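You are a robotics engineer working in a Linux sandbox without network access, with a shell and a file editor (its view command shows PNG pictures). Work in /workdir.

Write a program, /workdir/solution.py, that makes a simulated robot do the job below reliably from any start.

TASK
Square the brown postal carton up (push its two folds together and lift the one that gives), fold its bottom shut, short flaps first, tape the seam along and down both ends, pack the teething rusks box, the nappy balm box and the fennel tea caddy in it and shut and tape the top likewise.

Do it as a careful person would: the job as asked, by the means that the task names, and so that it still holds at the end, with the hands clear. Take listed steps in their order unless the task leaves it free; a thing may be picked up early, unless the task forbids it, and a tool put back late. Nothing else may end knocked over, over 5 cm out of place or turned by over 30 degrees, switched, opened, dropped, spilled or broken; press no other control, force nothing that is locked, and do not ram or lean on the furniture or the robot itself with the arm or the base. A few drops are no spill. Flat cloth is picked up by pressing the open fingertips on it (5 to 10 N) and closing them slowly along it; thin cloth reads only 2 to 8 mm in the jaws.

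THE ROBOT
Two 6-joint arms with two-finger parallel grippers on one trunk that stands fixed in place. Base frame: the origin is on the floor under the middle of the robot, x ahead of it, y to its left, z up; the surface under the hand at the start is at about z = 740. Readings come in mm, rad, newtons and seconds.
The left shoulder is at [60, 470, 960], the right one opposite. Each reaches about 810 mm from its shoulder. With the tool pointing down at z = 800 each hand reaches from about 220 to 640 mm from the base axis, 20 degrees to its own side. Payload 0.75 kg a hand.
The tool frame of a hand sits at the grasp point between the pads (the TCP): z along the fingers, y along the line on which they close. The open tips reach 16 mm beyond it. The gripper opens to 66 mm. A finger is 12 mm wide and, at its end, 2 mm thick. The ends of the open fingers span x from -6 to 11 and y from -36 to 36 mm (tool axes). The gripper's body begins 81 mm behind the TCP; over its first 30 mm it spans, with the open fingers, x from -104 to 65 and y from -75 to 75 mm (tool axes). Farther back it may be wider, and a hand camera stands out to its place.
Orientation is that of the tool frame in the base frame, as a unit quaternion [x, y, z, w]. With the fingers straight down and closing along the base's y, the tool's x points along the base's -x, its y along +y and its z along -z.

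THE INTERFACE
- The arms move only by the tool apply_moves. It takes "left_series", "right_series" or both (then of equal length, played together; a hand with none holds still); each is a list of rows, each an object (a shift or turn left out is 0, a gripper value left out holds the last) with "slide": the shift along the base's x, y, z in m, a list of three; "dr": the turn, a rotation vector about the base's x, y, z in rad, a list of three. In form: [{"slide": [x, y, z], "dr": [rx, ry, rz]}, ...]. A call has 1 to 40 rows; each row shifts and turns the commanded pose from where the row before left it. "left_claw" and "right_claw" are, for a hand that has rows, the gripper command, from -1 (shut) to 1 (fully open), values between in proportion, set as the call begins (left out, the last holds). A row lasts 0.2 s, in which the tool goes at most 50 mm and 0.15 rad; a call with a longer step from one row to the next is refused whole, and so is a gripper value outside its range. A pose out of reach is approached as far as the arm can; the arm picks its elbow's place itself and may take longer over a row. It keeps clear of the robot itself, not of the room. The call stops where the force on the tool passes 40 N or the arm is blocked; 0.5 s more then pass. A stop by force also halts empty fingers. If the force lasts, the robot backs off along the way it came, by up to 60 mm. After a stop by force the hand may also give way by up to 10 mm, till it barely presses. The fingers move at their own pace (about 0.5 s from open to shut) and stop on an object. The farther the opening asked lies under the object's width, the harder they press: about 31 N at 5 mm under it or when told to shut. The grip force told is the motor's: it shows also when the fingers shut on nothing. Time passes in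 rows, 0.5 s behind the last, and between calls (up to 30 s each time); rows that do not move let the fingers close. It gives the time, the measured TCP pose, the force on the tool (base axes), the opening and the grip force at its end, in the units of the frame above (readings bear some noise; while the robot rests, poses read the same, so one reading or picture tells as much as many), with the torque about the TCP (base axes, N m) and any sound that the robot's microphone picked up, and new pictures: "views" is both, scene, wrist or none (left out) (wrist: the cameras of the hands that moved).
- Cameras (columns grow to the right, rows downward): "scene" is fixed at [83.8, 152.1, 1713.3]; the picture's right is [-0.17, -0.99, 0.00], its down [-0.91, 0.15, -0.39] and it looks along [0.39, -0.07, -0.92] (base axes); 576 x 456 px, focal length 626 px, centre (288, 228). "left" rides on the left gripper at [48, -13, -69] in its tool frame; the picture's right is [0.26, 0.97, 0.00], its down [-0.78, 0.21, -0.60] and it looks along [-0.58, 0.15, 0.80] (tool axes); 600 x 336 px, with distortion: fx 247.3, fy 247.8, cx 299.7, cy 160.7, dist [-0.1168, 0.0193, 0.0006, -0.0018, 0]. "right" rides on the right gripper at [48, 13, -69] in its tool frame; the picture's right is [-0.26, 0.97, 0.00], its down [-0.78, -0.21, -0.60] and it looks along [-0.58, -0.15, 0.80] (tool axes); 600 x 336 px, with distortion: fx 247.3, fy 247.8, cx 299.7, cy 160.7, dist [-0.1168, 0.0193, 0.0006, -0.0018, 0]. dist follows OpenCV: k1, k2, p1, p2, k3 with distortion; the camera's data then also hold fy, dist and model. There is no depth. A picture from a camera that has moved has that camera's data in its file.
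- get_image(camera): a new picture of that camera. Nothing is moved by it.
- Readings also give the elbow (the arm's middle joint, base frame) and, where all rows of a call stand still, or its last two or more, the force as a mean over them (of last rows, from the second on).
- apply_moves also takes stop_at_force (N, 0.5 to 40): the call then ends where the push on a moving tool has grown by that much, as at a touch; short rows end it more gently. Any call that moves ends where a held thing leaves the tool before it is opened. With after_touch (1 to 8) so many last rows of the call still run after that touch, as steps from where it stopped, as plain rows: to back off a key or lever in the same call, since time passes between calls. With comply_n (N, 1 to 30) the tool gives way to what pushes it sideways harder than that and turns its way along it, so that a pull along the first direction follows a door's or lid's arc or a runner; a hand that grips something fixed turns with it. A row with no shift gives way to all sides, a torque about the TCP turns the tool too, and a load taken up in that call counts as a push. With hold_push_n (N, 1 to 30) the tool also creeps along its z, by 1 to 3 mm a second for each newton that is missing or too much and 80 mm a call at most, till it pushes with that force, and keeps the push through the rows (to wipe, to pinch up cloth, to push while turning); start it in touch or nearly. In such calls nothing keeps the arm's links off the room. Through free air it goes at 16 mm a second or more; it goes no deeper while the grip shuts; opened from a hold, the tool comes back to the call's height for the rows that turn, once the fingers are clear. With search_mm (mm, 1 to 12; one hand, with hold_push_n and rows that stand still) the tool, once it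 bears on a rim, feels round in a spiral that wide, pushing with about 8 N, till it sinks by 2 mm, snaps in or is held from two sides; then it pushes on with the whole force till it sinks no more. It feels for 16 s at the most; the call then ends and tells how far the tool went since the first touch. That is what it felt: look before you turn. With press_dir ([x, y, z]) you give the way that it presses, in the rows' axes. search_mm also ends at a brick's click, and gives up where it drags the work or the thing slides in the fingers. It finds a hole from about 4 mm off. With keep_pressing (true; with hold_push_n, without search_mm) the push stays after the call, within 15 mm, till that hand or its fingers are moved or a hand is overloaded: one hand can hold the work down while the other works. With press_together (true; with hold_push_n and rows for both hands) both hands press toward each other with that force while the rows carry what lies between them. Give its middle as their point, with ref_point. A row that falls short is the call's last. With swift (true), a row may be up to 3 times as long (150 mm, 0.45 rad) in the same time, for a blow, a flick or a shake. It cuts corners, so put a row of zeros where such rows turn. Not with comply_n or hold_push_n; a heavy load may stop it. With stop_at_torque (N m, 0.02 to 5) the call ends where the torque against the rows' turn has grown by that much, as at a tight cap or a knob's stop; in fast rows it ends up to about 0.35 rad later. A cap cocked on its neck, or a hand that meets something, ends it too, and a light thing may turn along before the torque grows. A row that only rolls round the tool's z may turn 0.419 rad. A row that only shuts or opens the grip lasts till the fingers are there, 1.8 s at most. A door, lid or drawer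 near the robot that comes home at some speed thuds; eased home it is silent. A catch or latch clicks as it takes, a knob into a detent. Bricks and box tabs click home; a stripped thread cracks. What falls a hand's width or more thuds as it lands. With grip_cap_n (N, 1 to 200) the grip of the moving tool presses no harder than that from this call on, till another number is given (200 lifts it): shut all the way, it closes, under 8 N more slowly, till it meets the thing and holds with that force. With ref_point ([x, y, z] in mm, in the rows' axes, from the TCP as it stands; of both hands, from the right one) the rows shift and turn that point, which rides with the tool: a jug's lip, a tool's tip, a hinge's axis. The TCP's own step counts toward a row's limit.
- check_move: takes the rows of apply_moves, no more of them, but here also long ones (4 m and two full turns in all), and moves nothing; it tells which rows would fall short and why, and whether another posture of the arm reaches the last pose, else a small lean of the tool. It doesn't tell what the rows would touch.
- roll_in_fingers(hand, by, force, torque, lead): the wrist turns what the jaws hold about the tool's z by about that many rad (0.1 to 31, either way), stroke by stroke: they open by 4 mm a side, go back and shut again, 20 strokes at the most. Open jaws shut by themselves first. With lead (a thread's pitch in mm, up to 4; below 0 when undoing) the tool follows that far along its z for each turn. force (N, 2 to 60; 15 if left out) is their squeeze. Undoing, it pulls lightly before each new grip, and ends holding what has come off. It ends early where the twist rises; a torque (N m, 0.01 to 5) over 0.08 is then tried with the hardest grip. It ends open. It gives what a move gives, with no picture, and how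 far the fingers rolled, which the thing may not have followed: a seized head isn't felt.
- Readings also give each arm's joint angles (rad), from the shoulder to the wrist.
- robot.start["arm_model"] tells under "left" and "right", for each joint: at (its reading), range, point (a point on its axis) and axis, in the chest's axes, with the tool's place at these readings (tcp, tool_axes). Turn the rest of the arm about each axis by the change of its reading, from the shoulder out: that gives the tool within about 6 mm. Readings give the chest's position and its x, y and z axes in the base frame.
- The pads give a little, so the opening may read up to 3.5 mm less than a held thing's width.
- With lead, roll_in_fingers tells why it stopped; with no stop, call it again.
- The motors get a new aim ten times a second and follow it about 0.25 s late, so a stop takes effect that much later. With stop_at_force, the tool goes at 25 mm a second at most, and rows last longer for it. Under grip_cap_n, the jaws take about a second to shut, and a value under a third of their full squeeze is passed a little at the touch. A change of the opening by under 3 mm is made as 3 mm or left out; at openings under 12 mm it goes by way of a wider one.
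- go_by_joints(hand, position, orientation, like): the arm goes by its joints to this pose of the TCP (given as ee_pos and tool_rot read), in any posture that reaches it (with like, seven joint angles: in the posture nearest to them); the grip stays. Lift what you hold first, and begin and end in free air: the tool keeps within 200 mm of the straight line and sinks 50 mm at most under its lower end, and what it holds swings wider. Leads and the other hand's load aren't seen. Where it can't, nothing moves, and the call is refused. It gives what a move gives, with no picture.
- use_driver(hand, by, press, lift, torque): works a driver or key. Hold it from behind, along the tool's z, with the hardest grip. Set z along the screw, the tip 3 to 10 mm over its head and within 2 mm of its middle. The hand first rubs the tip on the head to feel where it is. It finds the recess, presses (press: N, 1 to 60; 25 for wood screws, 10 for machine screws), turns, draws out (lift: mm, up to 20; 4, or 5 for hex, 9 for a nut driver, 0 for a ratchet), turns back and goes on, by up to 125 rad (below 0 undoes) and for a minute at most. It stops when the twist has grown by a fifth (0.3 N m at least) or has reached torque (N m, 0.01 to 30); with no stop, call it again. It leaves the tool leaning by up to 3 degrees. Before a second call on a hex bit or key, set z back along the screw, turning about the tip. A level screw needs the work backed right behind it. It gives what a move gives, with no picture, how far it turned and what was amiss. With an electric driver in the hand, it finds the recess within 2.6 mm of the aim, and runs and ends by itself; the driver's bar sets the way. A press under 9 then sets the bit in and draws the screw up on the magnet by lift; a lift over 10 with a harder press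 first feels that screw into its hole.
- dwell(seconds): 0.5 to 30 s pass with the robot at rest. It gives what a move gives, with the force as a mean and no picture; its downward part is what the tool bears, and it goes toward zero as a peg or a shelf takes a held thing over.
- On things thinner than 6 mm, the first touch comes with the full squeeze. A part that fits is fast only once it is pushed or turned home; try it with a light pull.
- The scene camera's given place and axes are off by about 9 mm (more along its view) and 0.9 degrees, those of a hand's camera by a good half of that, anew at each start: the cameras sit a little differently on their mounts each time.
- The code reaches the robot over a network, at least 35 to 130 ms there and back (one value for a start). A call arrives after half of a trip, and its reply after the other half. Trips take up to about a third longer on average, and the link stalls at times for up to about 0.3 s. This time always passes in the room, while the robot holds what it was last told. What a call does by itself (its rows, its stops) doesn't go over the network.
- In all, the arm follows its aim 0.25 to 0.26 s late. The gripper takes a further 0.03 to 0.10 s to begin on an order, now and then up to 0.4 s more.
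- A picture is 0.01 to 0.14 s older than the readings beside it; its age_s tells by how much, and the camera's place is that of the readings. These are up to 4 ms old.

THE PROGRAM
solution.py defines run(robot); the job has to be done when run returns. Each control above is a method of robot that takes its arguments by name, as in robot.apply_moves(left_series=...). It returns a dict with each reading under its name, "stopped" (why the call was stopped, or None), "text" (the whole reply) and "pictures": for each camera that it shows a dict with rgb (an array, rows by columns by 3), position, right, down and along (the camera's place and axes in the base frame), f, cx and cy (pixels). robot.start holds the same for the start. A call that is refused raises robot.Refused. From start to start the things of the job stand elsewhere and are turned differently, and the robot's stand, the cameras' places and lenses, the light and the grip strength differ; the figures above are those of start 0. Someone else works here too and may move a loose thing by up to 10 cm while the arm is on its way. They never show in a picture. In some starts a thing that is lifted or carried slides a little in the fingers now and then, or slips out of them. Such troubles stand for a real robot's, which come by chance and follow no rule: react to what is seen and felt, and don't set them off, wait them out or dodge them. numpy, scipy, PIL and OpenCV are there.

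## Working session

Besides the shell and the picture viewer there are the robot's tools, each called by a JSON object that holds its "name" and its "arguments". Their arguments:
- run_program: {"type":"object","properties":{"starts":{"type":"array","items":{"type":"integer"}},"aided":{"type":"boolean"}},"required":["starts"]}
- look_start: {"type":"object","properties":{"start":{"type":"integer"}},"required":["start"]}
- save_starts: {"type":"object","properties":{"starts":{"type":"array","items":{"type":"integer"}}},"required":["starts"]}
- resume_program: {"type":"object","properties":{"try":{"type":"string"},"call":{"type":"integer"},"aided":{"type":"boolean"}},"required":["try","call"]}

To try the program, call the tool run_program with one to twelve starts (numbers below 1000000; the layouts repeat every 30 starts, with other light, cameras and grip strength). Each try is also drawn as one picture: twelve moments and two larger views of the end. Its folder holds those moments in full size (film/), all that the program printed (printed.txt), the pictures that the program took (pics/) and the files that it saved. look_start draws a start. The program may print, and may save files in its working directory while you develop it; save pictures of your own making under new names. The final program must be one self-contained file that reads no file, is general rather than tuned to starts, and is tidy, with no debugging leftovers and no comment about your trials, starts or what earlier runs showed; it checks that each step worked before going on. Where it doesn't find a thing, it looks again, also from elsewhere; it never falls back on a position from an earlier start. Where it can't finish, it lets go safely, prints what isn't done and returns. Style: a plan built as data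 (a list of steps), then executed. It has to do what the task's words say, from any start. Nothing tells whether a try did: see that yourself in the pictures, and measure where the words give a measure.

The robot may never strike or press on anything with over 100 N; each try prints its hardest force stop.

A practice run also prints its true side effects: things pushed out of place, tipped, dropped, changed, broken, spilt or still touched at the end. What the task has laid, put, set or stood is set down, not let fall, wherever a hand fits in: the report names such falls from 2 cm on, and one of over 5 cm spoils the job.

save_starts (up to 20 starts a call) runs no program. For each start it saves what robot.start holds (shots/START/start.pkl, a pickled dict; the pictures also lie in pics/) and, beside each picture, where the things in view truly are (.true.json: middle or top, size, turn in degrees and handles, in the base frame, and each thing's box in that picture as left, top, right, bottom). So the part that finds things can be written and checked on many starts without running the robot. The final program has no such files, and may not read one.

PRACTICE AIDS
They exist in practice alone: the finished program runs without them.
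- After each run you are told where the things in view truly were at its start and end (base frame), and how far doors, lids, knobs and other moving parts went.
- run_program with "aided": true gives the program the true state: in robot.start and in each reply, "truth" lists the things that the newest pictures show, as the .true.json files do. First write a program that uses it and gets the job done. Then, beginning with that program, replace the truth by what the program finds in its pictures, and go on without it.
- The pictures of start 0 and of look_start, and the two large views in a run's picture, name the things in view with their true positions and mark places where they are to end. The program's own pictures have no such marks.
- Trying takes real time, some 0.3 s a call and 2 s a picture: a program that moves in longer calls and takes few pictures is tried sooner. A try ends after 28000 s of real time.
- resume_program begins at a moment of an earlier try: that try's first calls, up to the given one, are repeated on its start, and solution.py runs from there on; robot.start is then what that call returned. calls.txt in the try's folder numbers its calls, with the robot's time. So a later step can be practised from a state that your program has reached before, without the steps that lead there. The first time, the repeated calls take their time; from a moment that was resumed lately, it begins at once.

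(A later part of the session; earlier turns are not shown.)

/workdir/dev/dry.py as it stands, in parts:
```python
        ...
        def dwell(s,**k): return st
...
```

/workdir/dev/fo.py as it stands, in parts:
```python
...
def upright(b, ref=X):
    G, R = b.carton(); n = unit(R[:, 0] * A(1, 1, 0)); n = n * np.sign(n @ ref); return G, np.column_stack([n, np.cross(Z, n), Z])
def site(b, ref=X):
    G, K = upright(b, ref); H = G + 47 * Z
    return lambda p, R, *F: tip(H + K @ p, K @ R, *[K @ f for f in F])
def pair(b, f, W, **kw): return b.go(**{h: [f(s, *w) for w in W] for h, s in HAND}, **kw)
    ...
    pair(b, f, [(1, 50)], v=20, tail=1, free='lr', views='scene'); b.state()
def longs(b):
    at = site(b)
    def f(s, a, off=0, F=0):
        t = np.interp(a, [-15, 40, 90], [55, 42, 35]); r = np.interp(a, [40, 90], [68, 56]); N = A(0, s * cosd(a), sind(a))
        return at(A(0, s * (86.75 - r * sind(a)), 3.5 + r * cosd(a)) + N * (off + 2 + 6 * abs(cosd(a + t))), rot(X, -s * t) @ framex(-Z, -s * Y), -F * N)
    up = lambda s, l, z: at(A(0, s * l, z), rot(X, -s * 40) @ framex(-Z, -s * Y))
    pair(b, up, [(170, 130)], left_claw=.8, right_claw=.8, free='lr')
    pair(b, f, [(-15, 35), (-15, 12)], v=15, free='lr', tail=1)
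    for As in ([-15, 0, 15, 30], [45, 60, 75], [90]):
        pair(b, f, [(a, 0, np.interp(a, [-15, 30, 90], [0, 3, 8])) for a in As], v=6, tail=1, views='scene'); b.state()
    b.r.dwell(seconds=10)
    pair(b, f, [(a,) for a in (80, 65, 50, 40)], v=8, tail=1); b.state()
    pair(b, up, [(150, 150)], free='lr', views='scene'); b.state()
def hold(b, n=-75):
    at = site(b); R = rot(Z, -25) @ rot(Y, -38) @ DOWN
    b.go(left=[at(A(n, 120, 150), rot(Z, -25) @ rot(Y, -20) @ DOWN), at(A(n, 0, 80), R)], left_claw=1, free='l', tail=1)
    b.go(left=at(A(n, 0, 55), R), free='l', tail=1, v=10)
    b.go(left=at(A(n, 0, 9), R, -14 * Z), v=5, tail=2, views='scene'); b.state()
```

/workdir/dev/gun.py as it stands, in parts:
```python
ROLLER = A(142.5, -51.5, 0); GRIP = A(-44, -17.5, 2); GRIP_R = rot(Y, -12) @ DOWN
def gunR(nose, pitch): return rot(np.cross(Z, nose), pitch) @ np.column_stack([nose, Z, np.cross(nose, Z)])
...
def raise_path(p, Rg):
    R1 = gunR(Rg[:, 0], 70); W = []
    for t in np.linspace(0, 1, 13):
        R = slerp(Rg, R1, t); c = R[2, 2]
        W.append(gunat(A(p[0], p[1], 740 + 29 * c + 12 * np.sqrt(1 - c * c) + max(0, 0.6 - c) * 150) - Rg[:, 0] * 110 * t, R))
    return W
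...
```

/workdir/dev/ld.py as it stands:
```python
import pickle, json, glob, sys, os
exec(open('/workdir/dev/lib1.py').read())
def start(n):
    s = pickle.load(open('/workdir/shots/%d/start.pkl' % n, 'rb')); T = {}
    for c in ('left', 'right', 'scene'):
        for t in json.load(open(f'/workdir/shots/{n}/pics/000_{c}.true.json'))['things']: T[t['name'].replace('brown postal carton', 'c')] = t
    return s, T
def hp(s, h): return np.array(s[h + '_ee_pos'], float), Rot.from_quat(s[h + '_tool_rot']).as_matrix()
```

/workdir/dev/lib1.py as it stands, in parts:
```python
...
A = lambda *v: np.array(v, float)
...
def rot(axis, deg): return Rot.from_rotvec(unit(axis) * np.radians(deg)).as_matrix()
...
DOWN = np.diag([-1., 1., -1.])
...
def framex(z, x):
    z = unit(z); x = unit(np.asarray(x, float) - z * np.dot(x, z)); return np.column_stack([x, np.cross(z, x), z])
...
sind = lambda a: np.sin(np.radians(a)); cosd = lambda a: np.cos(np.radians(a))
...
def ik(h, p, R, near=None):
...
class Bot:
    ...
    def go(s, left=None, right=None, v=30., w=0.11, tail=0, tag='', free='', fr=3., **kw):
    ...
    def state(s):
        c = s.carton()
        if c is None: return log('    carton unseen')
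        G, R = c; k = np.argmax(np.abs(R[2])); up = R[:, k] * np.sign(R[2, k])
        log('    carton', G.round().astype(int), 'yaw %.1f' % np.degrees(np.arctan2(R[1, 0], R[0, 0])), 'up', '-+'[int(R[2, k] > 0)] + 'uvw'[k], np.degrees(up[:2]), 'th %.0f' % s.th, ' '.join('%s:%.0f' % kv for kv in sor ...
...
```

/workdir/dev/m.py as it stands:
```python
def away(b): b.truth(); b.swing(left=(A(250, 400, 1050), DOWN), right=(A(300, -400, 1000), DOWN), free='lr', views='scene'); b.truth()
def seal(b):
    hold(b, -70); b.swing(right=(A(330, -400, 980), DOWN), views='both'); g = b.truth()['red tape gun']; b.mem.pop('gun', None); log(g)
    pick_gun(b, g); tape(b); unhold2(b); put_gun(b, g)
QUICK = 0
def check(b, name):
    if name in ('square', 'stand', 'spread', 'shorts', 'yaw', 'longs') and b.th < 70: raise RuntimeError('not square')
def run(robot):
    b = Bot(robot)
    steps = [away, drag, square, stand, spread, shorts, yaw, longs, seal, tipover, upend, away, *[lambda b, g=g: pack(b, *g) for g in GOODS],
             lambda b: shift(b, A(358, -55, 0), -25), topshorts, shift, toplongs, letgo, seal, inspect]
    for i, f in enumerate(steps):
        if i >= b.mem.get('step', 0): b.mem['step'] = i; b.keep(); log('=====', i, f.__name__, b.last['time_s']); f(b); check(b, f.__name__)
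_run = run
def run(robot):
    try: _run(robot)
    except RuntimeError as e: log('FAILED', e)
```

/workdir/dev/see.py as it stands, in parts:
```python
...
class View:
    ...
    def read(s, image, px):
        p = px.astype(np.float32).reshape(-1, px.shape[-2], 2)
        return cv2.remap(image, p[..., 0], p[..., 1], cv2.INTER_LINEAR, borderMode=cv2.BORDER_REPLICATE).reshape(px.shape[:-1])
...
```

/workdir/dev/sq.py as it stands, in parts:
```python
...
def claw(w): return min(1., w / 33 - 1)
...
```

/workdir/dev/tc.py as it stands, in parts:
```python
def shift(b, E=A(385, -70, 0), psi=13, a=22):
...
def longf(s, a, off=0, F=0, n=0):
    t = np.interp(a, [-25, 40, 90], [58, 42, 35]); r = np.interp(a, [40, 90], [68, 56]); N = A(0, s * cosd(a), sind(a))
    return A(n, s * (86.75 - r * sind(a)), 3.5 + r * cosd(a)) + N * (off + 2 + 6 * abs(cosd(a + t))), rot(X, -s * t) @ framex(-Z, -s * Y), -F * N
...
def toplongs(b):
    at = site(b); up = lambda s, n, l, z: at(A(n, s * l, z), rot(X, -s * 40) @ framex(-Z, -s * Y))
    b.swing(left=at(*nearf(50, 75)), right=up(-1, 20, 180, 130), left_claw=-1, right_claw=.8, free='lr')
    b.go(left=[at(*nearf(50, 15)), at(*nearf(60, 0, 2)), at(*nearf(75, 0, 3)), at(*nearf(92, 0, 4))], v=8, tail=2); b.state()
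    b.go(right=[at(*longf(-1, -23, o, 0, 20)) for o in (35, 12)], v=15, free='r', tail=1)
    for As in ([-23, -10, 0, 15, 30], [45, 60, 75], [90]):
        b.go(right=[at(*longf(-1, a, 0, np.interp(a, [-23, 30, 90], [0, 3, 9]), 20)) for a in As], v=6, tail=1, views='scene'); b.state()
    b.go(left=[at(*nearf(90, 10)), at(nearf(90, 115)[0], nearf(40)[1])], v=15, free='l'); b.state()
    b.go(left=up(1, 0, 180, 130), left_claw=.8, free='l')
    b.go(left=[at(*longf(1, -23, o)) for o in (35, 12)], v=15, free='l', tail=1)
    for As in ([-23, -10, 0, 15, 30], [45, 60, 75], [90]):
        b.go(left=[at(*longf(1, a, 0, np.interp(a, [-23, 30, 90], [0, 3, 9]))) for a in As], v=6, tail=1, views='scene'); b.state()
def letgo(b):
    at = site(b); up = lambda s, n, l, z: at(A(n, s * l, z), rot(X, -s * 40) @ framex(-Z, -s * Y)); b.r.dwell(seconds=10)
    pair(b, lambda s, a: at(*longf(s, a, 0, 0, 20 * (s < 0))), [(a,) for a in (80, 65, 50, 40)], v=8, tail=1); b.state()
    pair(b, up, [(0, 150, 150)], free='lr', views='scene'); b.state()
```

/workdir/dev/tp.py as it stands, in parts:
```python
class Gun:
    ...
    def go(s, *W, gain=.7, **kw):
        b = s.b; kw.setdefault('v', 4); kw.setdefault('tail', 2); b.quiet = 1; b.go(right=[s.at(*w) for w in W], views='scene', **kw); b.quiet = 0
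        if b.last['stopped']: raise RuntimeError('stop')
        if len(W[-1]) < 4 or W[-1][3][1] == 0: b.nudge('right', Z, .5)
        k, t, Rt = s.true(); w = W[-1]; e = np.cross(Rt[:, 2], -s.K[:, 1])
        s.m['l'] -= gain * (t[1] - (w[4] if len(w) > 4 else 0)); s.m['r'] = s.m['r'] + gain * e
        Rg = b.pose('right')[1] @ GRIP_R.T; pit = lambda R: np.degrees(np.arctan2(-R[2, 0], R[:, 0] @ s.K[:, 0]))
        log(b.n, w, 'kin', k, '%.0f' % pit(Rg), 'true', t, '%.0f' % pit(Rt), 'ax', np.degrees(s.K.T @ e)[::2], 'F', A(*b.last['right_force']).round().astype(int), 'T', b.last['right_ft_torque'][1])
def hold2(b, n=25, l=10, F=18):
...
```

```bash
cd /workdir/dev; python3 - <<'E'
import re
s=open('fo.py').read()
s=s[:s.index('def hold(b')]+'''def hold(b, n=-75):
    at = site(b); R = rot(Z, -25) @ rot(Y, -38) @ DOWN
    b.go(left=[at(A(n, 120, 150), rot(Z, -25) @ rot(Y, -20) @ DOWN), at(A(n, 0, 80), R)], left_claw=1, free='l', tail=1)
    b.go(left=at(A(n, 0, 55), R), free='l', tail=1, v=10)
    for z, w in ((40, 66), (28, 56), (16, 48)): b.go(left=at(A(n, 0, z), R, -3 * Z), left_claw=claw(w), v=5); b.state()
    b.go(left=at(A(n, 0, 9), R, -14 * Z), left_claw=claw(44), v=5, tail=2, views='scene'); b.state()
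def place(b, E=A(385, -70, 0), psi=11, a=15):
    for k in range(2):
        G, K = upright(b); d = psi - np.degrees(np.arctan2(K[1, 0], K[0, 0]))
        if np.hypot(*(G - E)[:2]) < 8 and abs(d) < 3: return
        shift(b, E, psi, a)
'''
open('fo.py','w').write(s)
s=open('gun.py').read()
s=s.replace("R1 = gunR(Rg[:, 0], 70); W = []","R1 = gunR(rot(Z, min(5, np.degrees(np.arctan2(Rg[1, 0], Rg[0, 0])))) @ X, 66); W = []")
open('gun.py','w').write(s)
s=open('m.py').read()
s=s.replace("shorts, yaw, longs","shorts, yaw, place, longs")
open('m.py','w').write(s)
E
cat > /tmp/t2.py <<'E'
exec(open('/workdir/dev/ld.py').read()); exec(open('/workdir/dev/gun.py').read())
for n in range(20):
    s,T=start(n); g=T.get('red tape gun')
    if not g: print(n,'none'); continue
    Rg = rot(Z, g['yaw']); p = A(*g['centre']) + Rg @ ROLLER; q=A(0,0,0,0,1.5,0); Q=[];D=[]
    for w in raise_path(p,Rg):
        q1=ik('right',*w,q); D.append(np.linalg.norm(w[0]-w[1]@A(0,0,199.7)-A(60,-470,960)))
        if q1 is not None: q=q1; Q.append(np.degrees(q))
    Q=np.array(Q); print(n,g['centre'][:2],g['yaw'],'D',int(D[0]),int(max(D)),'q4',Q[:,3].min().round(),Q[:,3].max().round(),'q5',Q[:,4].min().round(),Q[:,4].max().round(),'q6',Q[:,5].min().round(),Q[:,5].max().round())
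E
python3 /tmp/t2.py; grep -n "=====" ../runs/071_start3/log.txt | head -0; awk '$2>263 && $2<266' ../runs/071_start3/calls.txt
```

```text
91 264.4 s apply_moves<string>:9: RuntimeWarning: invalid value encountered in sqrt
Traceback (most recent call last):
  File "/tmp/t2.py", line 9, in <module>
    Q=np.array(Q); print(n,g['centre'][:2],g['yaw'],'D',int(D[0]),int(max(D)),'q4',Q[:,3].min().round(),Q[:,3].max().round(),'q5',Q[:,4].min().round(),Q[:,4].max().round(),'q6',Q[:,5].min().round(),Q[:,5].max().round())
                                                        ~~~^^^^^^
ValueError: cannot convert float NaN to integer
```

```bash
cd /workdir/dev; sed -i 's/np.sqrt(1 - c \* c)/np.sqrt(max(0, 1 - c * c))/' gun.py; python3 /tmp/t2.py
```

```text
0 [412.0, -336.0] 5.0 D 289 378 q4 -12.0 70.0 q5 18.0 98.0 q6 2.0 28.0
1 none
2 [427.0, -332.0] 17.0 D 305 397 q4 -1.0 72.0 q5 19.0 96.0 q6 -8.0 28.0
3 [460.0, -416.0] 31.0 D 335 458 q4 15.0 69.0 q5 24.0 105.0 q6 -45.0 32.0
4 none
5 none
6 none
7 none
8 [405.0, -388.0] 32.0 D 282 398 q4 18.0 68.0 q5 18.0 102.0 q6 -44.0 27.0
9 none
10 [455.0, -378.0] -7.0 D 319 383 q4 -13.0 74.0 q5 21.0 93.0 q6 7.0 34.0
11 none
12 none
13 [358.0, -369.0] 15.0 D 228 346 q4 -1.0 65.0 q5 10.0 102.0 q6 -14.0 22.0
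14 [448.0, -372.0] 13.0 D 314 426 q4 1.0 69.0 q5 20.0 101.0 q6 -10.0 30.0
15 [403.0, -384.0] 1.0 D 266 372 q4 -11.0 67.0 q5 15.0 101.0 q6 -2.0 24.0
16 none
17 none
18 none
19 [507.0, -360.0] -16.0 D 378 395 q4 -14.0 82.0 q5 30.0 82.0 q6 18.0 45.0
```

```bash
cd /workdir/dev; ./R 071 91 | head -20
```

```text
!! joints right [421.9 114.5 1041.9] [49.9 67.7 45.4 151.4 79.8 13.4] [50.7 70.6 40.7 152.6 78.8 13.6]
!! reach right [417.5 133.8 1029.4]
```

{"name": "resume_program", "arguments": {"try": "071_start3", "call": 91, "aided": true}}

```text
start 3: the program ran to its end; ended at 541 s after 101 calls; force stops 0; side effects: parcel rusks is still touched; picture: runs/072_start3/film.png
truly, at the start (base frame, mm): brown postal carton middle [441.0, 16.0, 742.0], turned -91.0 degrees; teething rusks box middle [494.0, 307.0, 779.0], turned -87.0 degrees; brown postal carton inside top [397.0, 17.0, 828.0], turned -91.0 degrees; nappy balm box middle [319.0, 299.0, 761.0], turned -83.0 degrees; fennel tea caddy middle [407.0, 303.0, 780.0], turned -87.0 degrees; brown postal carton front bottom flap middle [348.0, 18.0, 742.0], turned to 0.0 degrees (shut 90.0, open 0.0); brown postal carton left bottom flap middle [352.0, 53.0, 749.0], turned to 0.0 degrees (shut 90.0, open 0.0); brown postal carton back bottom flap middle [345.0, -152.0, 752.0], turned to 0.0 degrees (shut 90.0, open 0.0); brown postal carton left wall middle [442.0, 52.0, 749.0], turned to 2.0 degrees (shut 90.0, open 0.0); brown postal carton back wall middle [439.0, -153.0, 752.0], turned to 178.0 degrees (shut 90.0, open 0.0); brown postal carton front top flap middle [535.0, 15.0, 742.0], turned to 0.0 degrees (shut 90.0, open 0.0); brown postal carton left top flap middle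 [532.0, 50.0, 749.0], turned to 0.0 degrees (shut 90.0, open 0.0); brown postal carton back top flap middle [533.0, -155.0, 752.0], turned to 0.0 degrees (shut 90.0, open 0.0); cream goods tray middle [409.0, 303.0, 747.0], turned -87.0 degrees; red tape gun middle [460.0, -416.0, 769.0], turned 31.0 degrees
truly, at the end (base frame, mm): brown postal carton middle [493.0, 154.0, 864.0], turned 122.0 degrees; teething rusks box middle [496.0, 308.0, 805.0], turned -87.0 degrees; nappy balm box middle [319.0, 299.0, 761.0], turned -83.0 degrees; fennel tea caddy middle [407.0, 303.0, 780.0], turned -87.0 degrees; cream goods tray middle [409.0, 303.0, 747.0], turned -87.0 degrees; brown postal carton front bottom flap middle [576.0, 164.0, 864.0], turned to 52.9 degrees (shut 90.0, open 0.0); brown postal carton front top flap middle [412.0, 106.0, 864.0], turned to -1.2 degrees (shut 90.0, open 0.0); brown postal carton right bottom flap middle [574.0, 102.0, 942.0], turned to 94.4 degrees (shut 90.0, open 0.0); brown postal carton back bottom flap middle [631.0, 74.0, 863.0], turned to 51.8 degrees (shut 90.0, open 0.0); brown postal carton right wall middle [537.0, 79.0, 985.0], turned to 90.1 degrees (shut 90.0, open 0.0); brown postal carton left top flap middle [460.0, 33.0, 742.0], turned to 0.7 degrees (shut 90.0, open 0.0); red tape gun middle [466.0, -413.0, 769.0], turned 31.0 degrees; brown postal carton right top flap middle [460.0, 33.0, 985.0], turned to 0.8 degrees (shut 90.0, open 0.0); brown postal carton back wall middle [582.0, 5.0, 863.0], turned to 89.9 degrees (shut 90.0, open 0.0); brown postal carton back top flap middle [502.0, -44.0, 863.0], turned to -0.8 degrees (shut 90.0, open 0.0)
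truly, parts that move: brown postal carton front bottom flap turns from 90 (shut) to 0 (open) degrees: 0 at the start, -28.2 to 90.9 on the way, 52.9 at the end; brown postal carton left bottom flap turns from 90 (shut) to 0 (open) degrees: 0 at the start, 0 to 158.6 on the way, 95.2 at the end; brown postal carton back bottom flap turns from 90 (shut) to 0 (open) degrees: 0 at the start, -31.2 to 90.4 on the way, 51.8 at the end; brown postal carton left wall turns from 90 (shut) to 0 (open) degrees: 2 at the start, 2 to 135 on the way, 88.6 at the end; brown postal carton back wall turns from 90 (shut) to 0 (open) degrees: 178 at the start, 45 to 178 on the way, 89.9 at the end; brown postal carton front top flap turns from 90 (shut) to 0 (open) degrees: 0 at the start, -1.3 to 4.2 on the way, -1.2 at the end; brown postal carton left top flap turns from 90 (shut) to 0 (open) degrees: 0 at the start, 0 to 0.7 on the way, 0.7 at the end; brown postal carton back top flap turns from 90 (shut) to 0 (open) degrees: 0 at the start, -2.6 to 3.1 on the way, -0.8 at the end
```

```bash
cd /workdir; dev/L | cut -c1-200 | grep -vE "^[0-9]+ [lr] \[" | head -90
```

```text
===== 7 place 264.4
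carton [369 -53 876] yaw -166.6 up -v [-0.1 0. ] th 89 bb:-16 fb:-16 ft:2 lb:96 rb:97
carton [380 -59 877] yaw -166.9 up -v [0.1 -0.6] th 88 bb:-16 bt:2 fb:-14 lb:96 rb:97
carton [380 -58 876] yaw -166.6 up -v [-0. -0.] th 88 bb:-13 fb:-11 lb:96 rb:97
carton [380 -58 876] yaw -166.6 up -v [-0. -0.] th 88 bb:-13 fb:-11 lb:96 rb:97
carton [376 -54 878] yaw -165.9 up -v [-0.4 1.3] th 88 bb:-17 fb:-14 lb:96 rb:97
carton [380 -66 880] yaw -167.8 up -v [0.1 1.8] th 88 bb:-17 fb:-13 lb:96 rb:97
carton [380 -69 876] yaw -167.8 up -v [-0.1 -0. ] th 88 bb:-13 fb:-11 lb:96 rb:97
carton [380 -69 876] yaw -167.8 up -v [-0.1 -0. ] th 88 bb:-13 fb:-11 lb:96 rb:97
===== 8 longs 288.7
carton [379 -65 876] yaw -168.9 up -v [-0. -0.] th 88 bb:24 fb:26 lb:96 rb:97
carton [378 -64 876] yaw -169.0 up -v [-0. 0.] th 88 bb:73 fb:72 lb:96 rb:97
carton [378 -64 876] yaw -169.0 up -v [-0. 0.] th 88 bb:90 fb:90 lb:96 rb:97
carton [379 -65 876] yaw -169.6 up -v [-0.1 -0. ] th 88 bb:53 fb:53 lb:96 rb:97
carton [379 -65 876] yaw -169.6 up -v [-0.1 -0. ] th 88 bb:53 fb:53 lb:96 rb:97
===== 9 seal 317.6
carton [380 -72 876] yaw -168.5 up -v [-0.1 0. ] th 88 bb:62 bt:3 fb:56 lb:96 rb:97
carton [379 -74 876] yaw -167.8 up -v [-0. 0.] th 88 bb:53 bt:2 fb:67 lb:96 rb:97
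carton [379 -76 876] yaw -167.8 up -v [-0.1 0. ] th 88 bb:53 bt:2 fb:66 lb:96 rb:97
carton [378 -71 876] yaw -168.5 up -v [-0. 0.] th 88 bb:53 fb:74 ft:3 lb:96 rb:97
{'name': 'red tape gun', 'centre': [460.0, -416.0, 769.0], 'size': [307.0, 125.0, 58.0], 'yaw': 31.0, 'tilt': 0, 'foot_top_z': [740.0, 798.0], 'handles': [[388.0, -479.0, 769.0]]}
gun [-0.9 -1.4 -0.8] h [-1. -0.2 0.7] 10.0 33 [733.0, 933.0] w 21.8 []
gun [-0.3 -1.6 -0.6] h [-0.6 -0.2 0.5] -1.0 65 [751.0, 1059.0] w 21.8 []
gun [-1.2 -1.5 -0.1] h [-0.6 -0.6 2.3] 8.0 91 [821.0, 1154.0] w 21.8 []
36 (165, 50, 56, (0, 0), -120) kin [166.1 -112.9 53.3] 57 true [164.7 -108.8 54.2] 57 ax [-2.2 -0.5] F [-13 -4 -8] T 0.16
37 (165, 40, 56) kin [162.4 -1.8 41.2] 57 true [159.3 3.2 41.7] 58 ax [-1.2 0. ] F [-13 -7 -7] T 0.31
38 (165, 15, 56) kin [163.6 -6.1 12.6] 57 true [161.7 -1.8 12.6] 58 ax [0. 0.4] F [3 1 1] T 0.23
39 (165, -40, 56) kin [164.9 -5.5 -39.8] 56 true [162.9 -1.9 -39.9] 57 ax [0.2 0.3] F [2 1 1] T 0.16
40 (132, -40, 60, (-5, 0)) kin [132.6 -7.2 -37.4] 60 true [150.1 -1.9 -31.3] 54 ax [-0.5 -0.6] F [18 6 -5] T -0.74
41 (130, -40, 77, (-5, 0)) kin [114.9 0.1 -42.4] 80 true [134.2 1.5 -41.6] 74 ax [1.2 -0.9] F [-11 -6 -6] T -0.31
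42 (130, -27, 77, (-5, 0)) kin [114.3 3.4 -25.6] 80 true [134. 5.9 -24.6] 74 ax [-0.1 -0.8] F [16 6 -6] T -0.26
43 (130, -14, 75, (-5, 0)) kin [114. 0.8 -15.5] 77 true [134.1 1.6 -13.9] 71 ax [0.2 -0.4] F [19 8 -4] T -0.14
44 (130, 10, 58, (-5, 0)) kin [117.7 -3.3 3. ] 60 true [129. 3.3 6.2] 57 ax [-1.2 0.3] F [17 7 -6] T -0.21
45 (110, 12, 55, (-2, -8)) kin [114. -21.7 -3.5] 55 true [133.6 -12.3 4.5] 49 ax [1. 1.2] F [14 5 0] T -0.51
46 (75, 12, 55, (-2, -8)) kin [85.1 -24.7 -11.2] 55 true [131.7 -15.3 12.5] 40 ax [1.5 1.1] F [21 10 -5] T -0.65
47 (50, 12, 55, (-2, -8)) kin [74.1 -29.6 -8.4] 56 true [122.6 -26.3 17. ] 40 ax [1.5 3.1] F [25 6 -4] T -0.65
48 (25, 12, 55, (-2, -8)) kin [66.5 -30.1 -5.8] 56 true [118.1 -29.9 21.4] 39 ax [0.6 4.4] F [28 2 -3] T -0.58
carton [358 -92 876] yaw -178.1 up -v [-0.1 -0. ] th 92 bb:53 bt:2 fb:90 lb:96 rb:96
51 (-5, 12, 52, (-2, -8)) kin [-6.9 43.4 3.1] 52 true [9.9 40.6 10.7] 47 ax [2. -6.2] F [6 4 3] T -0.61
52 (-35, 12, 48, (-2, -8)) kin [-40.9 16.1 0.4] 49 true [-22. 15.9 10.1] 43 ax [-0.9 -1.9] F [6 5 2] T -0.48
53 (-60, 12, 45, (-2, -8)) kin [-67.4 3.8 -0.4] 46 true [-49.4 3.7 10.3] 40 ax [-0.1 -0.5] F [7 5 1] T -0.42
carton [358 -89 876] yaw -178.1 up -v [-0.1 0. ] th 92 bb:53 fb:91 ft:3 lb:96 rb:103
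57 (-85, 12, 38, (-2, -6)) kin [-92. 2.9 -2.5] 41 true [-77.2 2.6 8.9] 35 ax [-0.2 0.1] F [7 6 -2] T -0.15
58 (-110, 12, 32, (-2, -6)) kin [-116.3 -1. -1.4] 34 true [-102.9 4.9 9.8] 29 ax [-2.2 0.1] F [3 6 -1] T -0.29
59 (-128, 12, 28, (-2, -6)) kin [-133.2 -5.5 -0.2] 30 true [-123.4 5.2 8.3] 26 ax [-1.5 -0.9] F [4 8 0] T -0.34
60 (-148, 12, 26) kin [-149.8 -4.1 13.7] 27 true [-150.4 8.2 8.7] 27 ax [-1.7 -1.3] F [2 5 -2] T 0.29
61 (-145, 0, 26) kin [-148.2 -2.7 10.6] 24 true [-149.2 10.1 4.2] 25 ax [-0.7 -2. ] F [-3 1 5] T 0.0
62 (-125, 0, 26, (5, 0)) kin [-112.7 -15.4 14.6] 22 true [-113.3 -4.9 8.8] 23 ax [0.5 1.4] F [-1 -4 -1] T -0.18
63 (-125, -11, 26, (5, 0)) kin [-108.6 -13.1 7.6] 20 true [-104.8 -1.7 9.6] 18 ax [-0.3 0.4] F [-2 1 5] T -0.51
64 (-125, -22, 26, (5, 0)) kin [-105.4 -13.3 -0.8] 19 true [-97.2 -4.9 10.8] 14 ax [0.9 0.9] F [0 2 6] T -0.68
65 (-155, 0, 38) kin [-152.8 -2.7 3.6] 36 true [-148.8 -0.1 5. ] 35 ax [0.7 -0.1] F [1 0 -6] T -0.02
66 (-165, 55, 45) kin [-167. -8.4 46.4] 46 true [-168. -7.4 43. ] 46 ax [1. 1.6] F [1 1 -7] T 0.3
67 (-100, 80, 60, (0, 0), -200) kin [-101.7 -202.4 74.7] 60 true [-103.8 -200.6 73. ] 61 ax [-0.9 0.7] F [-6 2 -8] T 0.11
carton [358 -88 876] yaw -177.3 up -v [-0. 0.] th 92 bb:43 fb:91 ft:4 lb:97 rb:109
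gun [2.5 -1.2 0.7] h [2. -0.2 1.6] 31.0 0 [740.0, 798.0] w 21.8 []
gun [5.8 -1.7 4.9] h [5.3 -0.8 4.8] 31.0 0 [740.0, 798.0] w 52.9 []
{'name': 'red tape gun', 'centre': [466.0, -413.0, 769.0], 'size': [307.0, 125.0, 58.0], 'yaw': 31.0, 'tilt': 0, 'foot_top_z': [740.0, 798.0], 'handles': [[394.0, -476.0, 769.0]]}
===== 10 tipover 461.1
carton [360 -90 877] yaw -177.1 up -v [0. -0.4] th 90 bb:43 fb:54 lb:97 rb:97
carton [382 -46 947] yaw -171.8 up +u [-36.3 -5.2] th 92 bb:43 fb:54 lb:97 rb:97
carton [415 -12 902] yaw -74.1 up +u [3.6 -12.7] th 92 bb:43 fb:53 lb:97
carton [414 -11 884] yaw -74.4 up +u [3.3 -12. ] th 92 bb:43 fb:53 lb:97
carton [411 -14 864] yaw -90.1 up +u [-0. -2.] th 88 bb:43 fb:53 lb:95 rb:95
===== 11 upend 488.4
carton [438 -29 863] yaw -99.2 up +u [-0.4 -2.5] th 88 bb:43 fb:53 rb:95
carton [435 -21 864] yaw -105.0 up +u [-0.3 -1. ] th 89 bb:43 fb:53 rb:95
carton [445 8 893] yaw -0.2 up +u [26.9 -0.1] th 89 bb:46 fb:55 rb:94
carton [553 36 873] yaw -17.5 up +u [10.7 -3.4] th 90 bb:62 bt:-3 fb:54 rb:94
carton [560 37 869] yaw -27.0 up +u [6.7 -3.4] th 89 bb:52 bt:-2 fb:60 ft:2 rb:94
carton [575 -19 889] yaw -84.9 up -w [13.7 33.6] th 88 bb:52 fb:53 rb:94
carton [557 35 889] yaw -77.8 up +u [5.9 -27.1] th 88 bb:52 fb:53 rb:94
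carton [537 80 863] yaw -48.3 up +u [0. -0.] th 90 bb:52 fb:53 rb:94
===== 12 away 525.7
===== 13 <lambda> 528.9
teething rusks box [494.0, 307.0, 779.0] -87.0 [105.0, 46.0, 70.0]
w 46.8 13.4
!! reach left [516.4 155.3 1008.7]
FAILED reach
```

View /workdir/runs/072_start3/film.png

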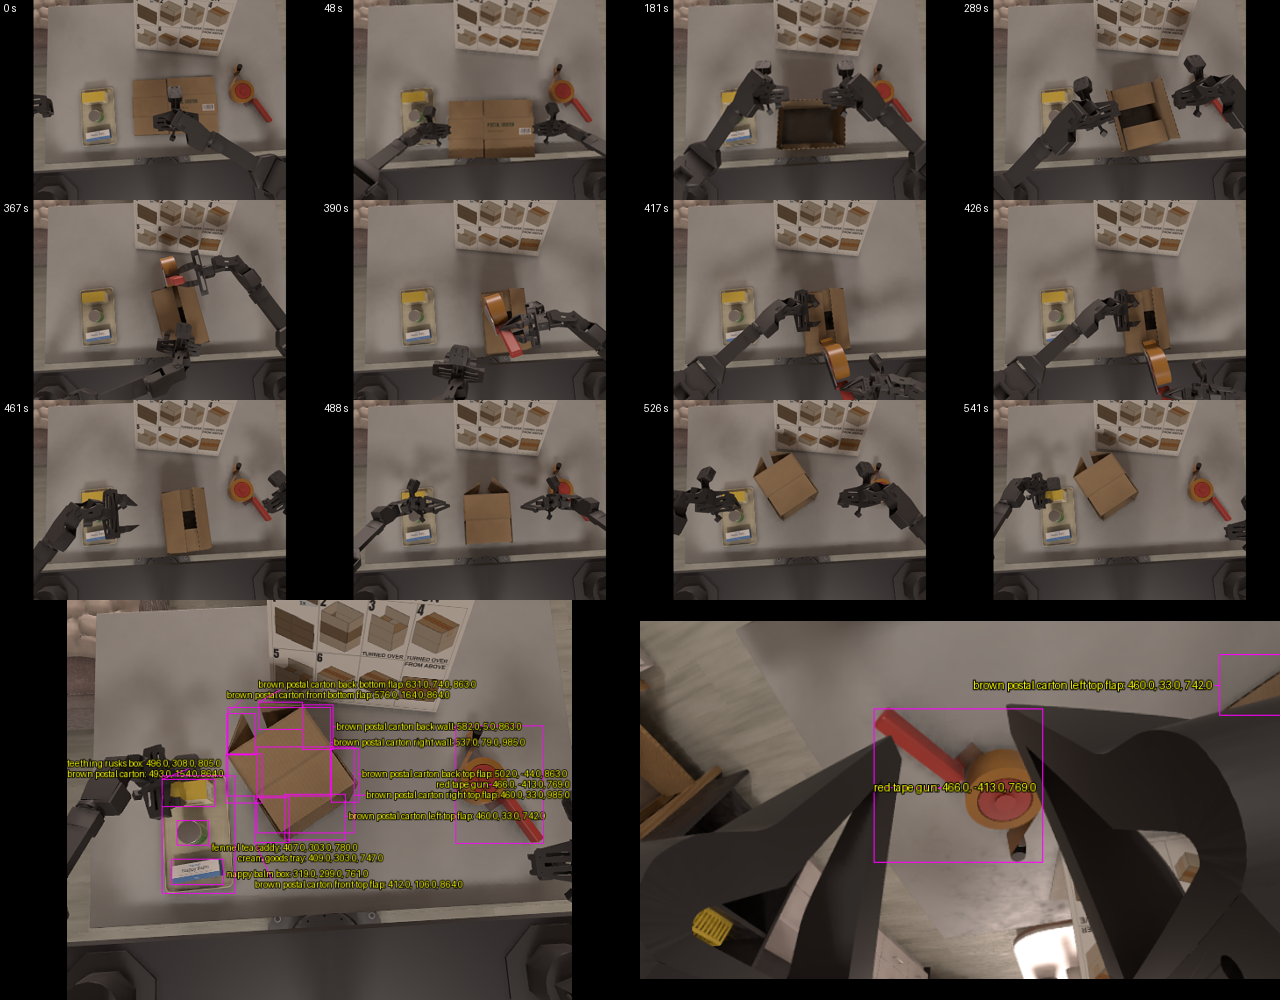

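```bash
cd /workdir; sed -n '166,183p' runs/071_start3/log.txt | cut -c1-150; dev/L | sed -n '1,18p;/===== 9/,+12p' | cut -c1-150; dev/L | sed -n '/===== 10/,/===== 11/p' | cut -c1-150 | head -12
```

```text
===== 6 yaw 243.3
82 r [402 -200 1119] e [1.5 0.3 -1.2] 0.3 F [-11 -8 -8]
83 l [228 -26 1066] e [-0.3 1.1 -0. ] 0.3 F [-4 17 -9]
83 r [478 -90 1044] e [1.4 1.4 -0.2] 0.1 F [-15 -7 -4]
84 l [245 -30 1004] e [0.4 -0.3 -2.1] 0.3 F [5 -19 4]
84 r [462 -50 1000] e [0.3 -0.8 -1.3] 0.4 F [-2 -1 2]
85 l [244 -28 1006] e [-0. 1.8 -0.3] 0.8 F [-2 7 0]
85 r [462 -49 1000] e [0.1 0.3 -1.8] 0.3 F [4 1 4]
carton [352 -21 878] yaw -84.7 up -v [1.1 0.1] th 89 bb:-13 fb:-11 lb:97 rb:97
86 l [365 34 1006] e [-0.4 -1.7 0.5] 0.4 F [-9 10 -5]
86 r [369 -177 1003] e [-1. 5. 1.9] 0.7 F [6 6 -2]
carton [372 -61 884] yaw -166.8 up -v [2.5 -1.3] th 90 bb:-15 fb:-15 lb:97 rb:97
87 l [366 36 1008] e [1.1 -0.6 1.5] 0.2 F [-9 10 -5]
87 r [368 -177 1003] e [-1.4 4.6 1.5] 0.7 F [-1 0 -2]
carton [370 -58 876] yaw -167.1 up -v [0. -0.] th 90 bb:-13 fb:-11 lb:96 rb:97
88 l [367 50 1056] e [2. 0.4 2.1] 0.4 F [0 0 -6]
88 r [337 -194 1038] e [0. 3.1 2.1] 0.4 F [5 6 0]
carton [370 -58 876] yaw -167.1 up -v [-0. -0.] th 90 bb:-13 fb:-11 lb:96 rb:97
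===== 7 place 264.4
1 l [342 69 1093] e [1.2 -1.1 -0. ] 0.2 F [9 -13 5]
1 r [402 -188 1094] e [2.1 -1.8 1. ] 0.2 F [-9 -5 -5]
2 l [342 62 1056] e [-0.5 2.1 2.1] 0.4 F [2 -2 4]
2 r [397 -174 1052] e [-0.3 2.2 -1.9] 0.2 F [2 1 4]
3 l [347 46 1006] e [1.5 -0.5 -0.3] 0.3 F [2 -3 4]
3 r [394 -164 1008] e [-0.7 -0.2 2.3] 0.1 F [2 1 5]
4 l [346 44 1003] e [0.3 -2.7 -3.4] 1.2 F [9 -11 8]
4 r [392 -161 1006] e [-2. 2.4 0.3] 0.7 F [1 0 6]
carton [369 -53 876] yaw -166.6 up -v [-0.1 0. ] th 89 bb:-16 fb:-16 ft:2 lb:96 rb:97
5 l [361 35 1005] e [-3.1 -1.2 -0.8] 0.7 F [-9 11 -4]
5 r [401 -170 1006] e [-4.4 6.3 0.1] 1.6 F [1 3 7]
carton [380 -59 877] yaw -166.9 up -v [0.1 -0.6] th 88 bb:-16 bt:2 fb:-14 lb:96 rb:97
6 l [362 36 1005] e [-1.9 -0.3 -1.4] 0.3 F [-7 10 -3]
6 r [402 -170 1006] e [-3.9 5.9 -0.1] 1.4 F [1 1 1]
carton [380 -58 876] yaw -166.6 up -v [-0. -0.] th 88 bb:-13 fb:-11 lb:96 rb:97
7 l [359 50 1071] e [-1.8 -3.3 -2.3] 0.4 F [0 -1 -6]
7 r [409 -193 1073] e [-0.5 0.5 -0.2] 0.2 F [0 0 -6]
===== 9 seal 317.6
22 l [300 -76 1016] e [-0.7 -0.9 0. ] 0.2 F [-3 11 -2]
23 l [300 -75 989] e [-0.6 0.2 -1.7] 0.2 F [0 -3 3]
24 l [299 -75 973] e [-1.6 0.6 -2.6] 0.5 F [1 -7 8]
carton [380 -72 876] yaw -168.5 up -v [-0.1 0. ] th 88 bb:62 bt:3 fb:56 lb:96 rb:97
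25 l [299 -76 966] e [-2.1 -0.5 2.5] 0.5 F [1 -6 9]
carton [379 -74 876] yaw -167.8 up -v [-0. 0.] th 88 bb:53 bt:2 fb:67 lb:96 rb:97
26 l [298 -78 967] e [-2.5 -2.4 15.2] 1.3 F [-1 -9 20]
carton [379 -76 876] yaw -167.8 up -v [-0.1 0. ] th 88 bb:53 bt:2 fb:66 lb:96 rb:97
27 l [298 -75 962] e [-3. 0.5 16.8] 1.2 F [-2 2 34]
carton [378 -71 876] yaw -168.5 up -v [-0. 0.] th 88 bb:53 fb:74 ft:3 lb:96 rb:97
28 r [330 -398 980] e [-0.1 2.2 0.1] 0.2 F [8 2 2]
{'name': 'red tape gun', 'centre': [460.0, -416.0, 769.0], 'size': [307.0, 125.0, 58.0], 'yaw': 31.0, 'tilt': 0, 'foot_top_z': [740.0, 798.0], 'handle
===== 10 tipover 461.1
75 l [325 89 1058] e [0.3 0.9 1.3] 0.4 F [9 -7 2]
75 r [343 -277 1057] e [0.2 -0.9 0.4] 0.1 F [1 0 -4]
76 l [328 28 876] e [0.4 1.3 -0.7] 0.4 F [-4 5 6]
76 r [337 -216 876] e [-3.2 -1.1 -0.3] 0.1 F [-5 -2 5]
77 l [327 7 879] e [-1.6 -3.4 3.1] 0.5 F [-3 12 0]
77 r [339 -196 876] e [-0.2 2.7 -0.5] 0.5 F [-2 -9 4]
carton [360 -90 877] yaw -177.1 up -v [0. -0.4] th 90 bb:43 fb:54 lb:97 rb:97
78 l [374 49 955] e [5. 1.7 -1.6] 0.9 F [2 6 -9]
78 r [368 -154 956] e [-6.9 7.6 -0.4] 1.8 F [-7 -10 1]
carton [382 -46 947] yaw -171.8 up +u [-36.3 -5.2] th 92 bb:43 fb:54 lb:97 rb:97
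79 l [414 89 901] e [3.5 4.6 -2.6] 1.1 F [-7 14 2]
```

```bash
cd /workdir/dev; python3 - <<'E'
s=open('fo.py').read()
a=s.index('def longs(b'); c=s.index('def place(b')
s=s[:a]+'''def longs(b):
    at = site(b); f = lambda s, a, off=0, F=0: at(*longf(s, a, off, F, 20))
    pair(b, lambda s: at(*beside(s, 20, 170, 130)), [()], left_claw=.8, right_claw=.8, free='lr')
    pair(b, f, [(-15, 35), (-15, 12)], v=15, free='lr', tail=1)
    for As in ([-15, 0, 15, 30], [45, 60, 75], [90]):
        pair(b, f, [(a, 0, np.interp(a, [-15, 30, 90], [0, 3, 8])) for a in As], v=6, tail=1, views='scene'); b.state()
def beside(s, n, l, z): return A(n, s * l, z), rot(X, -s * 40) @ framex(-Z, -s * Y)
HOLD = rot(Z, -25) @ rot(Y, -38) @ DOWN
def hold(b, n=-70):
    at = site(b); b.r.dwell(seconds=5)
    def f(a, off=0, F=0):
        N = A(0, cosd(a), sind(a)); return at(A(n, 56.75 - 57 * sind(a), 7.2 + 57 * cosd(a) + off) + 1.75 * N, HOLD, -F * N)
    b.go(left=[at(*longf(1, a, 0, 0, 20)) for a in (80, 65, 50, 35)], v=8)
    b.go(left=[at(*beside(1, 0, 120, 120)), at(A(n, 90, 120), rot(Z, -25) @ rot(Y, -20) @ DOWN), f(45, 45)], left_claw=1, free='l', tail=1); b.state()
    b.go(left=f(45, 12), free='l', tail=1, v=10)
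    b.go(left=[f(50, 0, 1), f(60, 0, 3), f(75, 0, 6), f(90, 0, 10), f(90, 0, 14)], v=5, tail=2); b.state()
    b.go(right=at(*longf(-1, 90, 0, 0, 20)), v=5)
    b.go(right=[at(*longf(-1, 90, 25, 0, 20)), at(*beside(-1, 20, 170, 120))], v=20, free='r', views='scene'); b.state()
'''+s[c:]
open('fo.py','w').write(s)
s=open('tc.py').read()
s=s[:s.index('def letgo')].replace("longf(1, -23, o))","longf(1, -23, o, 0, 20))").replace("[0, 3, 9]))) for","[0, 3, 9]), 20)) for").replace("up(1, 0, 180, 130)","up(1, 20, 180, 130)")
open('tc.py','w').write(s)
s=open('m.py').read()
s=s.replace("hold(b, -70); ","").replace("longs, seal","longs, hold, seal").replace("letgo","hold").replace("f(b); check(b, f.__name__)","f(b); check(b, f.__name__)")
s=s.replace("def check(b, name):\n","def check(b, name):\n    if name in ('hold', 'seal') and min([v for k, v in b.flaps.items() if k in ('fb', 'bb')] + [90]) < 85: raise RuntimeError('not shut')\n")
open('m.py','w').write(s)
s=open('tp.py').read()
s=s.replace("        if b.last['stopped']: raise RuntimeError('stop')","        if b.last['stopped']: raise RuntimeError('stop')").replace("'T', b.last['right_ft_torque'][1])","'T', b.last['right_ft_torque'][1], b.last.get('heard') or '')")
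open('tp.py','w').write(s)
E
grep -n "longf(1" tc.py; awk '$2>288 && $2<290' ../runs/072_start3/calls.txt; ./R 072 105 | head
```

```text
43:    b.go(left=[at(*longf(1, -23, o, 0, 20)) for o in (35, 12)], v=15, free='l', tail=1)
45:        b.go(left=[at(*longf(1, a, 0, np.interp(a, [-23, 30, 90], [0, 3, 9]), 20)) for a in As], v=6, tail=1, views='scene'); b.state()
105 288.7 s apply_moves
```

{"name": "resume_program", "arguments": {"try": "072_start3", "call": 105, "aided": true}}

```text
start 3: the program ran to its end; ended at 398 s after 40 calls; force stops 1, the hardest at 40 N; side effects: parcel gun is still touched; picture: runs/073_start3/film.png
truly, at the start (base frame, mm): brown postal carton middle [441.0, 16.0, 742.0], turned -91.0 degrees; teething rusks box middle [494.0, 307.0, 779.0], turned -87.0 degrees; brown postal carton inside top [397.0, 17.0, 828.0], turned -91.0 degrees; nappy balm box middle [319.0, 299.0, 761.0], turned -83.0 degrees; fennel tea caddy middle [407.0, 303.0, 780.0], turned -87.0 degrees; brown postal carton front bottom flap middle [348.0, 18.0, 742.0], turned to 0.0 degrees (shut 90.0, open 0.0); brown postal carton left bottom flap middle [352.0, 53.0, 749.0], turned to 0.0 degrees (shut 90.0, open 0.0); brown postal carton back bottom flap middle [345.0, -152.0, 752.0], turned to 0.0 degrees (shut 90.0, open 0.0); brown postal carton left wall middle [442.0, 52.0, 749.0], turned to 2.0 degrees (shut 90.0, open 0.0); brown postal carton back wall middle [439.0, -153.0, 752.0], turned to 178.0 degrees (shut 90.0, open 0.0); brown postal carton front top flap middle [535.0, 15.0, 742.0], turned to 0.0 degrees (shut 90.0, open 0.0); brown postal carton left top flap middle [532.0, 50.0, 749.0], turned to 0.0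 degrees (shut 90.0, open 0.0); brown postal carton back top flap middle [533.0, -155.0, 752.0], turned to 0.0 degrees (shut 90.0, open 0.0); cream goods tray middle [409.0, 303.0, 747.0], turned -87.0 degrees; red tape gun middle [460.0, -416.0, 769.0], turned 31.0 degrees
truly, at the end (base frame, mm): brown postal carton middle [347.0, 25.0, 876.0], turned -166.0 degrees; teething rusks box middle [494.0, 307.0, 779.0], turned -87.0 degrees; brown postal carton inside top [368.0, -59.0, 921.0], turned -166.0 degrees; nappy balm box middle [319.0, 299.0, 761.0], turned -83.0 degrees; fennel tea caddy middle [407.0, 303.0, 780.0], turned -87.0 degrees; brown postal carton right bottom flap middle [290.0, -80.0, 918.0], turned to 97.4 degrees (shut 90.0, open 0.0); red tape gun middle [334.0, -83.0, 1080.0], turned 19.0 degrees; brown postal carton right wall middle [248.0, -90.0, 876.0], turned to 88.4 degrees (shut 90.0, open 0.0); brown postal carton front bottom flap middle [358.0, -17.0, 927.0], turned to 90.4 degrees (shut 90.0, open 0.0); brown postal carton back bottom flap middle [375.0, -103.0, 927.0], turned to 90.5 degrees (shut 90.0, open 0.0); brown postal carton back wall middle [386.0, -145.0, 876.0], turned to 91.6 degrees (shut 90.0, open 0.0); brown postal carton left bottom flap middle [443.0, -39.0, 918.0], turned to 96.8 degrees (shut 90.0, open 0.0); brown postal carton back top flap middle [385.0, -144.0, 783.0], turned to 1.0 degrees (shut 90.0, open 0.0); brown postal carton left wall middle [484.0, -30.0, 876.0], turned to 88.4 degrees (shut 90.0, open 0.0); brown postal carton left top flap middle [484.0, -30.0, 787.0], turned to -0.0 degrees (shut 90.0, open 0.0)
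truly, parts that move: brown postal carton front bottom flap turns from 90 (shut) to 0 (open) degrees: 0 at the start, -16.4 to 90.5 on the way, 90.4 at the end; brown postal carton left bottom flap turns from 90 (shut) to 0 (open) degrees: 0 at the start, 0 to 97 on the way, 96.8 at the end; brown postal carton back bottom flap turns from 90 (shut) to 0 (open) degrees: 0 at the start, -17.2 to 90.6 on the way, 90.5 at the end; brown postal carton left wall turns from 90 (shut) to 0 (open) degrees: 2 at the start, 2 to 90.1 on the way, 88.4 at the end; brown postal carton back wall turns from 90 (shut) to 0 (open) degrees: 178 at the start, 89.9 to 178 on the way, 91.6 at the end; brown postal carton front top flap turns from 90 (shut) to 0 (open) degrees: 0 at the start, 0 to 0 on the way, 0 at the end; brown postal carton left top flap turns from 90 (shut) to 0 (open) degrees: 0 at the start, 0 to 0 on the way, -0 at the end; brown postal carton back top flap turns from 90 (shut) to 0 (open) degrees: 0 at the start, -1.3 to 2.3 on the way, 1 at the end
```

```bash
cd /workdir; dev/L | cut -c1-170 | grep -vE "^[0-9]+ [lr] \[" | sed -n '5,110p'
```

```text
===== 9 hold 302.6
carton [378 -63 876] yaw -169.3 up -v [-0. 0.] th 88 bb:90 fb:52 lb:96 rb:97
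carton [378 -63 876] yaw -169.3 up -v [-0.1 0.1] th 88 bb:90 fb:90 lb:96 rb:97
carton [378 -62 876] yaw -169.2 up -v [-0.1 0. ] th 88 bb:90 fb:90 lb:96 rb:97
===== 10 seal 326.3
{'name': 'red tape gun', 'centre': [460.0, -416.0, 769.0], 'size': [307.0, 125.0, 58.0], 'yaw': 31.0, 'tilt': 0, 'foot_top_z': [740.0, 798.0], 'handles': [[388.0, -479.0,
gun [-0.1 -1. -0.7] h [-0.6 0. -1. ] 10.0 33 [733.0, 931.0] w 21.8 []
gun [0.1 -1.6 -1.1] h [0.6 -0.3 -0.8] -2.0 64 [751.0, 1057.0] w 21.8 []
gun [0.4 -1.6 -0.6] h [-0.2 -0.8 0.1] 6.0 90 [821.0, 1152.0] w 21.8 []
20 (165, 50, 56, (0, 0), -120) kin [161.9 -116.4 52.5] 57 true [158.2 -112.8 52.5] 58 ax [-1.9 0.1] F [-12 -4 -6] T 0.22
21 (165, 40, 56) kin [162.6 -0.6 40.4] 57 true [159.4 3.5 40.6] 58 ax [-0.3 -0.3] F [-12 -7 -8] T 0.3
22 (165, 15, 56) kin [161.2 -3.9 12.1] 57 true [159.5 -1.8 11.5] 58 ax [0.4 0.3] F [1 0 0] T 0.18
23 (165, -40, 56) kin [160.5 -3.6 -41.3] 57 true [156.6 -0.2 -42.7] 58 ax [-0.1 0.1] F [1 0 0] T 0.19
24 (132, -40, 60, (-5, 0)) kin [131.3 -4.4 -37.3] 60 true [143.4 -1.3 -33.6] 56 ax [-0.6 -0.3] F [17 6 -5] T -0.71
25 (130, -40, 77, (-5, 0)) kin [118.5 0.2 -41.9] 79 true [135.1 1. -41.7] 74 ax [0.7 -1.1] F [-8 -5 -5] T -0.41
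26 (130, -27, 77, (-5, 0)) kin [118.2 -0. -28. ] 79 true [134.6 0.6 -27.7] 74 ax [0.5 -0.3] F [9 3 -9] T -0.47
27 (130, -14, 75, (-5, 0)) kin [118. -0.5 -14.4] 77 true [135.1 -0.7 -12.9] 72 ax [0.3 -0.1] F [22 10 -4] T -0.35
28 (130, 10, 58, (-5, 0)) kin [107.5 11.6 11.5] 61 true [107. 11.4 9.9] 61 ax [-0.6 -0.3] F [13 8 -2] T 0.06
29 (110, 12, 55, (-2, -8)) kin [101.9 -8.8 8.4] 55 true [107.7 -7.3 9.7] 53 ax [1.3 0.3] F [5 2 7] T -0.45 rip
30 (75, 12, 55, (-2, -8)) kin [73. -10.1 1.2] 55 true [90.7 -8. 9.4] 49 ax [1.1 0.6] F [9 4 3] T -0.61 rip
31 (50, 12, 55, (-2, -8)) kin [54.9 -13. 1.2] 56 true [72.1 -12.9 9.5] 50 ax [0.4 2.3] F [14 6 4] T -0.42 rip
32 (25, 12, 55, (-2, -8)) kin [43.8 -17.3 2.4] 56 true [62.9 -17.2 11.2] 50 ax [-1. 3.6] F [22 8 6] T -0.39
STOP stopped in row 5 (left hand): the force on the tool passed its limit at 40 N (the readings are from after the stop); the commanded pose is now the measured one
carton [372 -65 876] yaw -168.6 up -v [-0.1 0. ] th 88 bb:91 fb:90 lb:97 rb:99
35 (-5, 12, 52, (-2, -8)) kin [13.2 -7.1 12. ] 54 true [11.3 -7.9 9.7] 54 ax [0.5 1.5] F [16 -1 4] T -0.15 rip
36 (-35, 12, 48, (-2, -8)) kin [-2.3 -14. 12.6] 51 true [-2.2 -15.4 11.3] 51 ax [-0.6 3.8] F [22 -2 6] T -0.02
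37 (-60, 12, 45, (-2, -8)) kin [-5.6 -15.2 12.7] 51 true [-6.6 -17.5 10.3] 51 ax [-0.7 4. ] F [24 -3 7] T -0.08
STOP stopped in row 5 (left hand): the arm was blocked (hand on the other arm); the commanded pose is now the measured one
STOP stopped in row 17 (left hand): the arm was blocked; the commanded pose is now the measured one
FAILED stops
```

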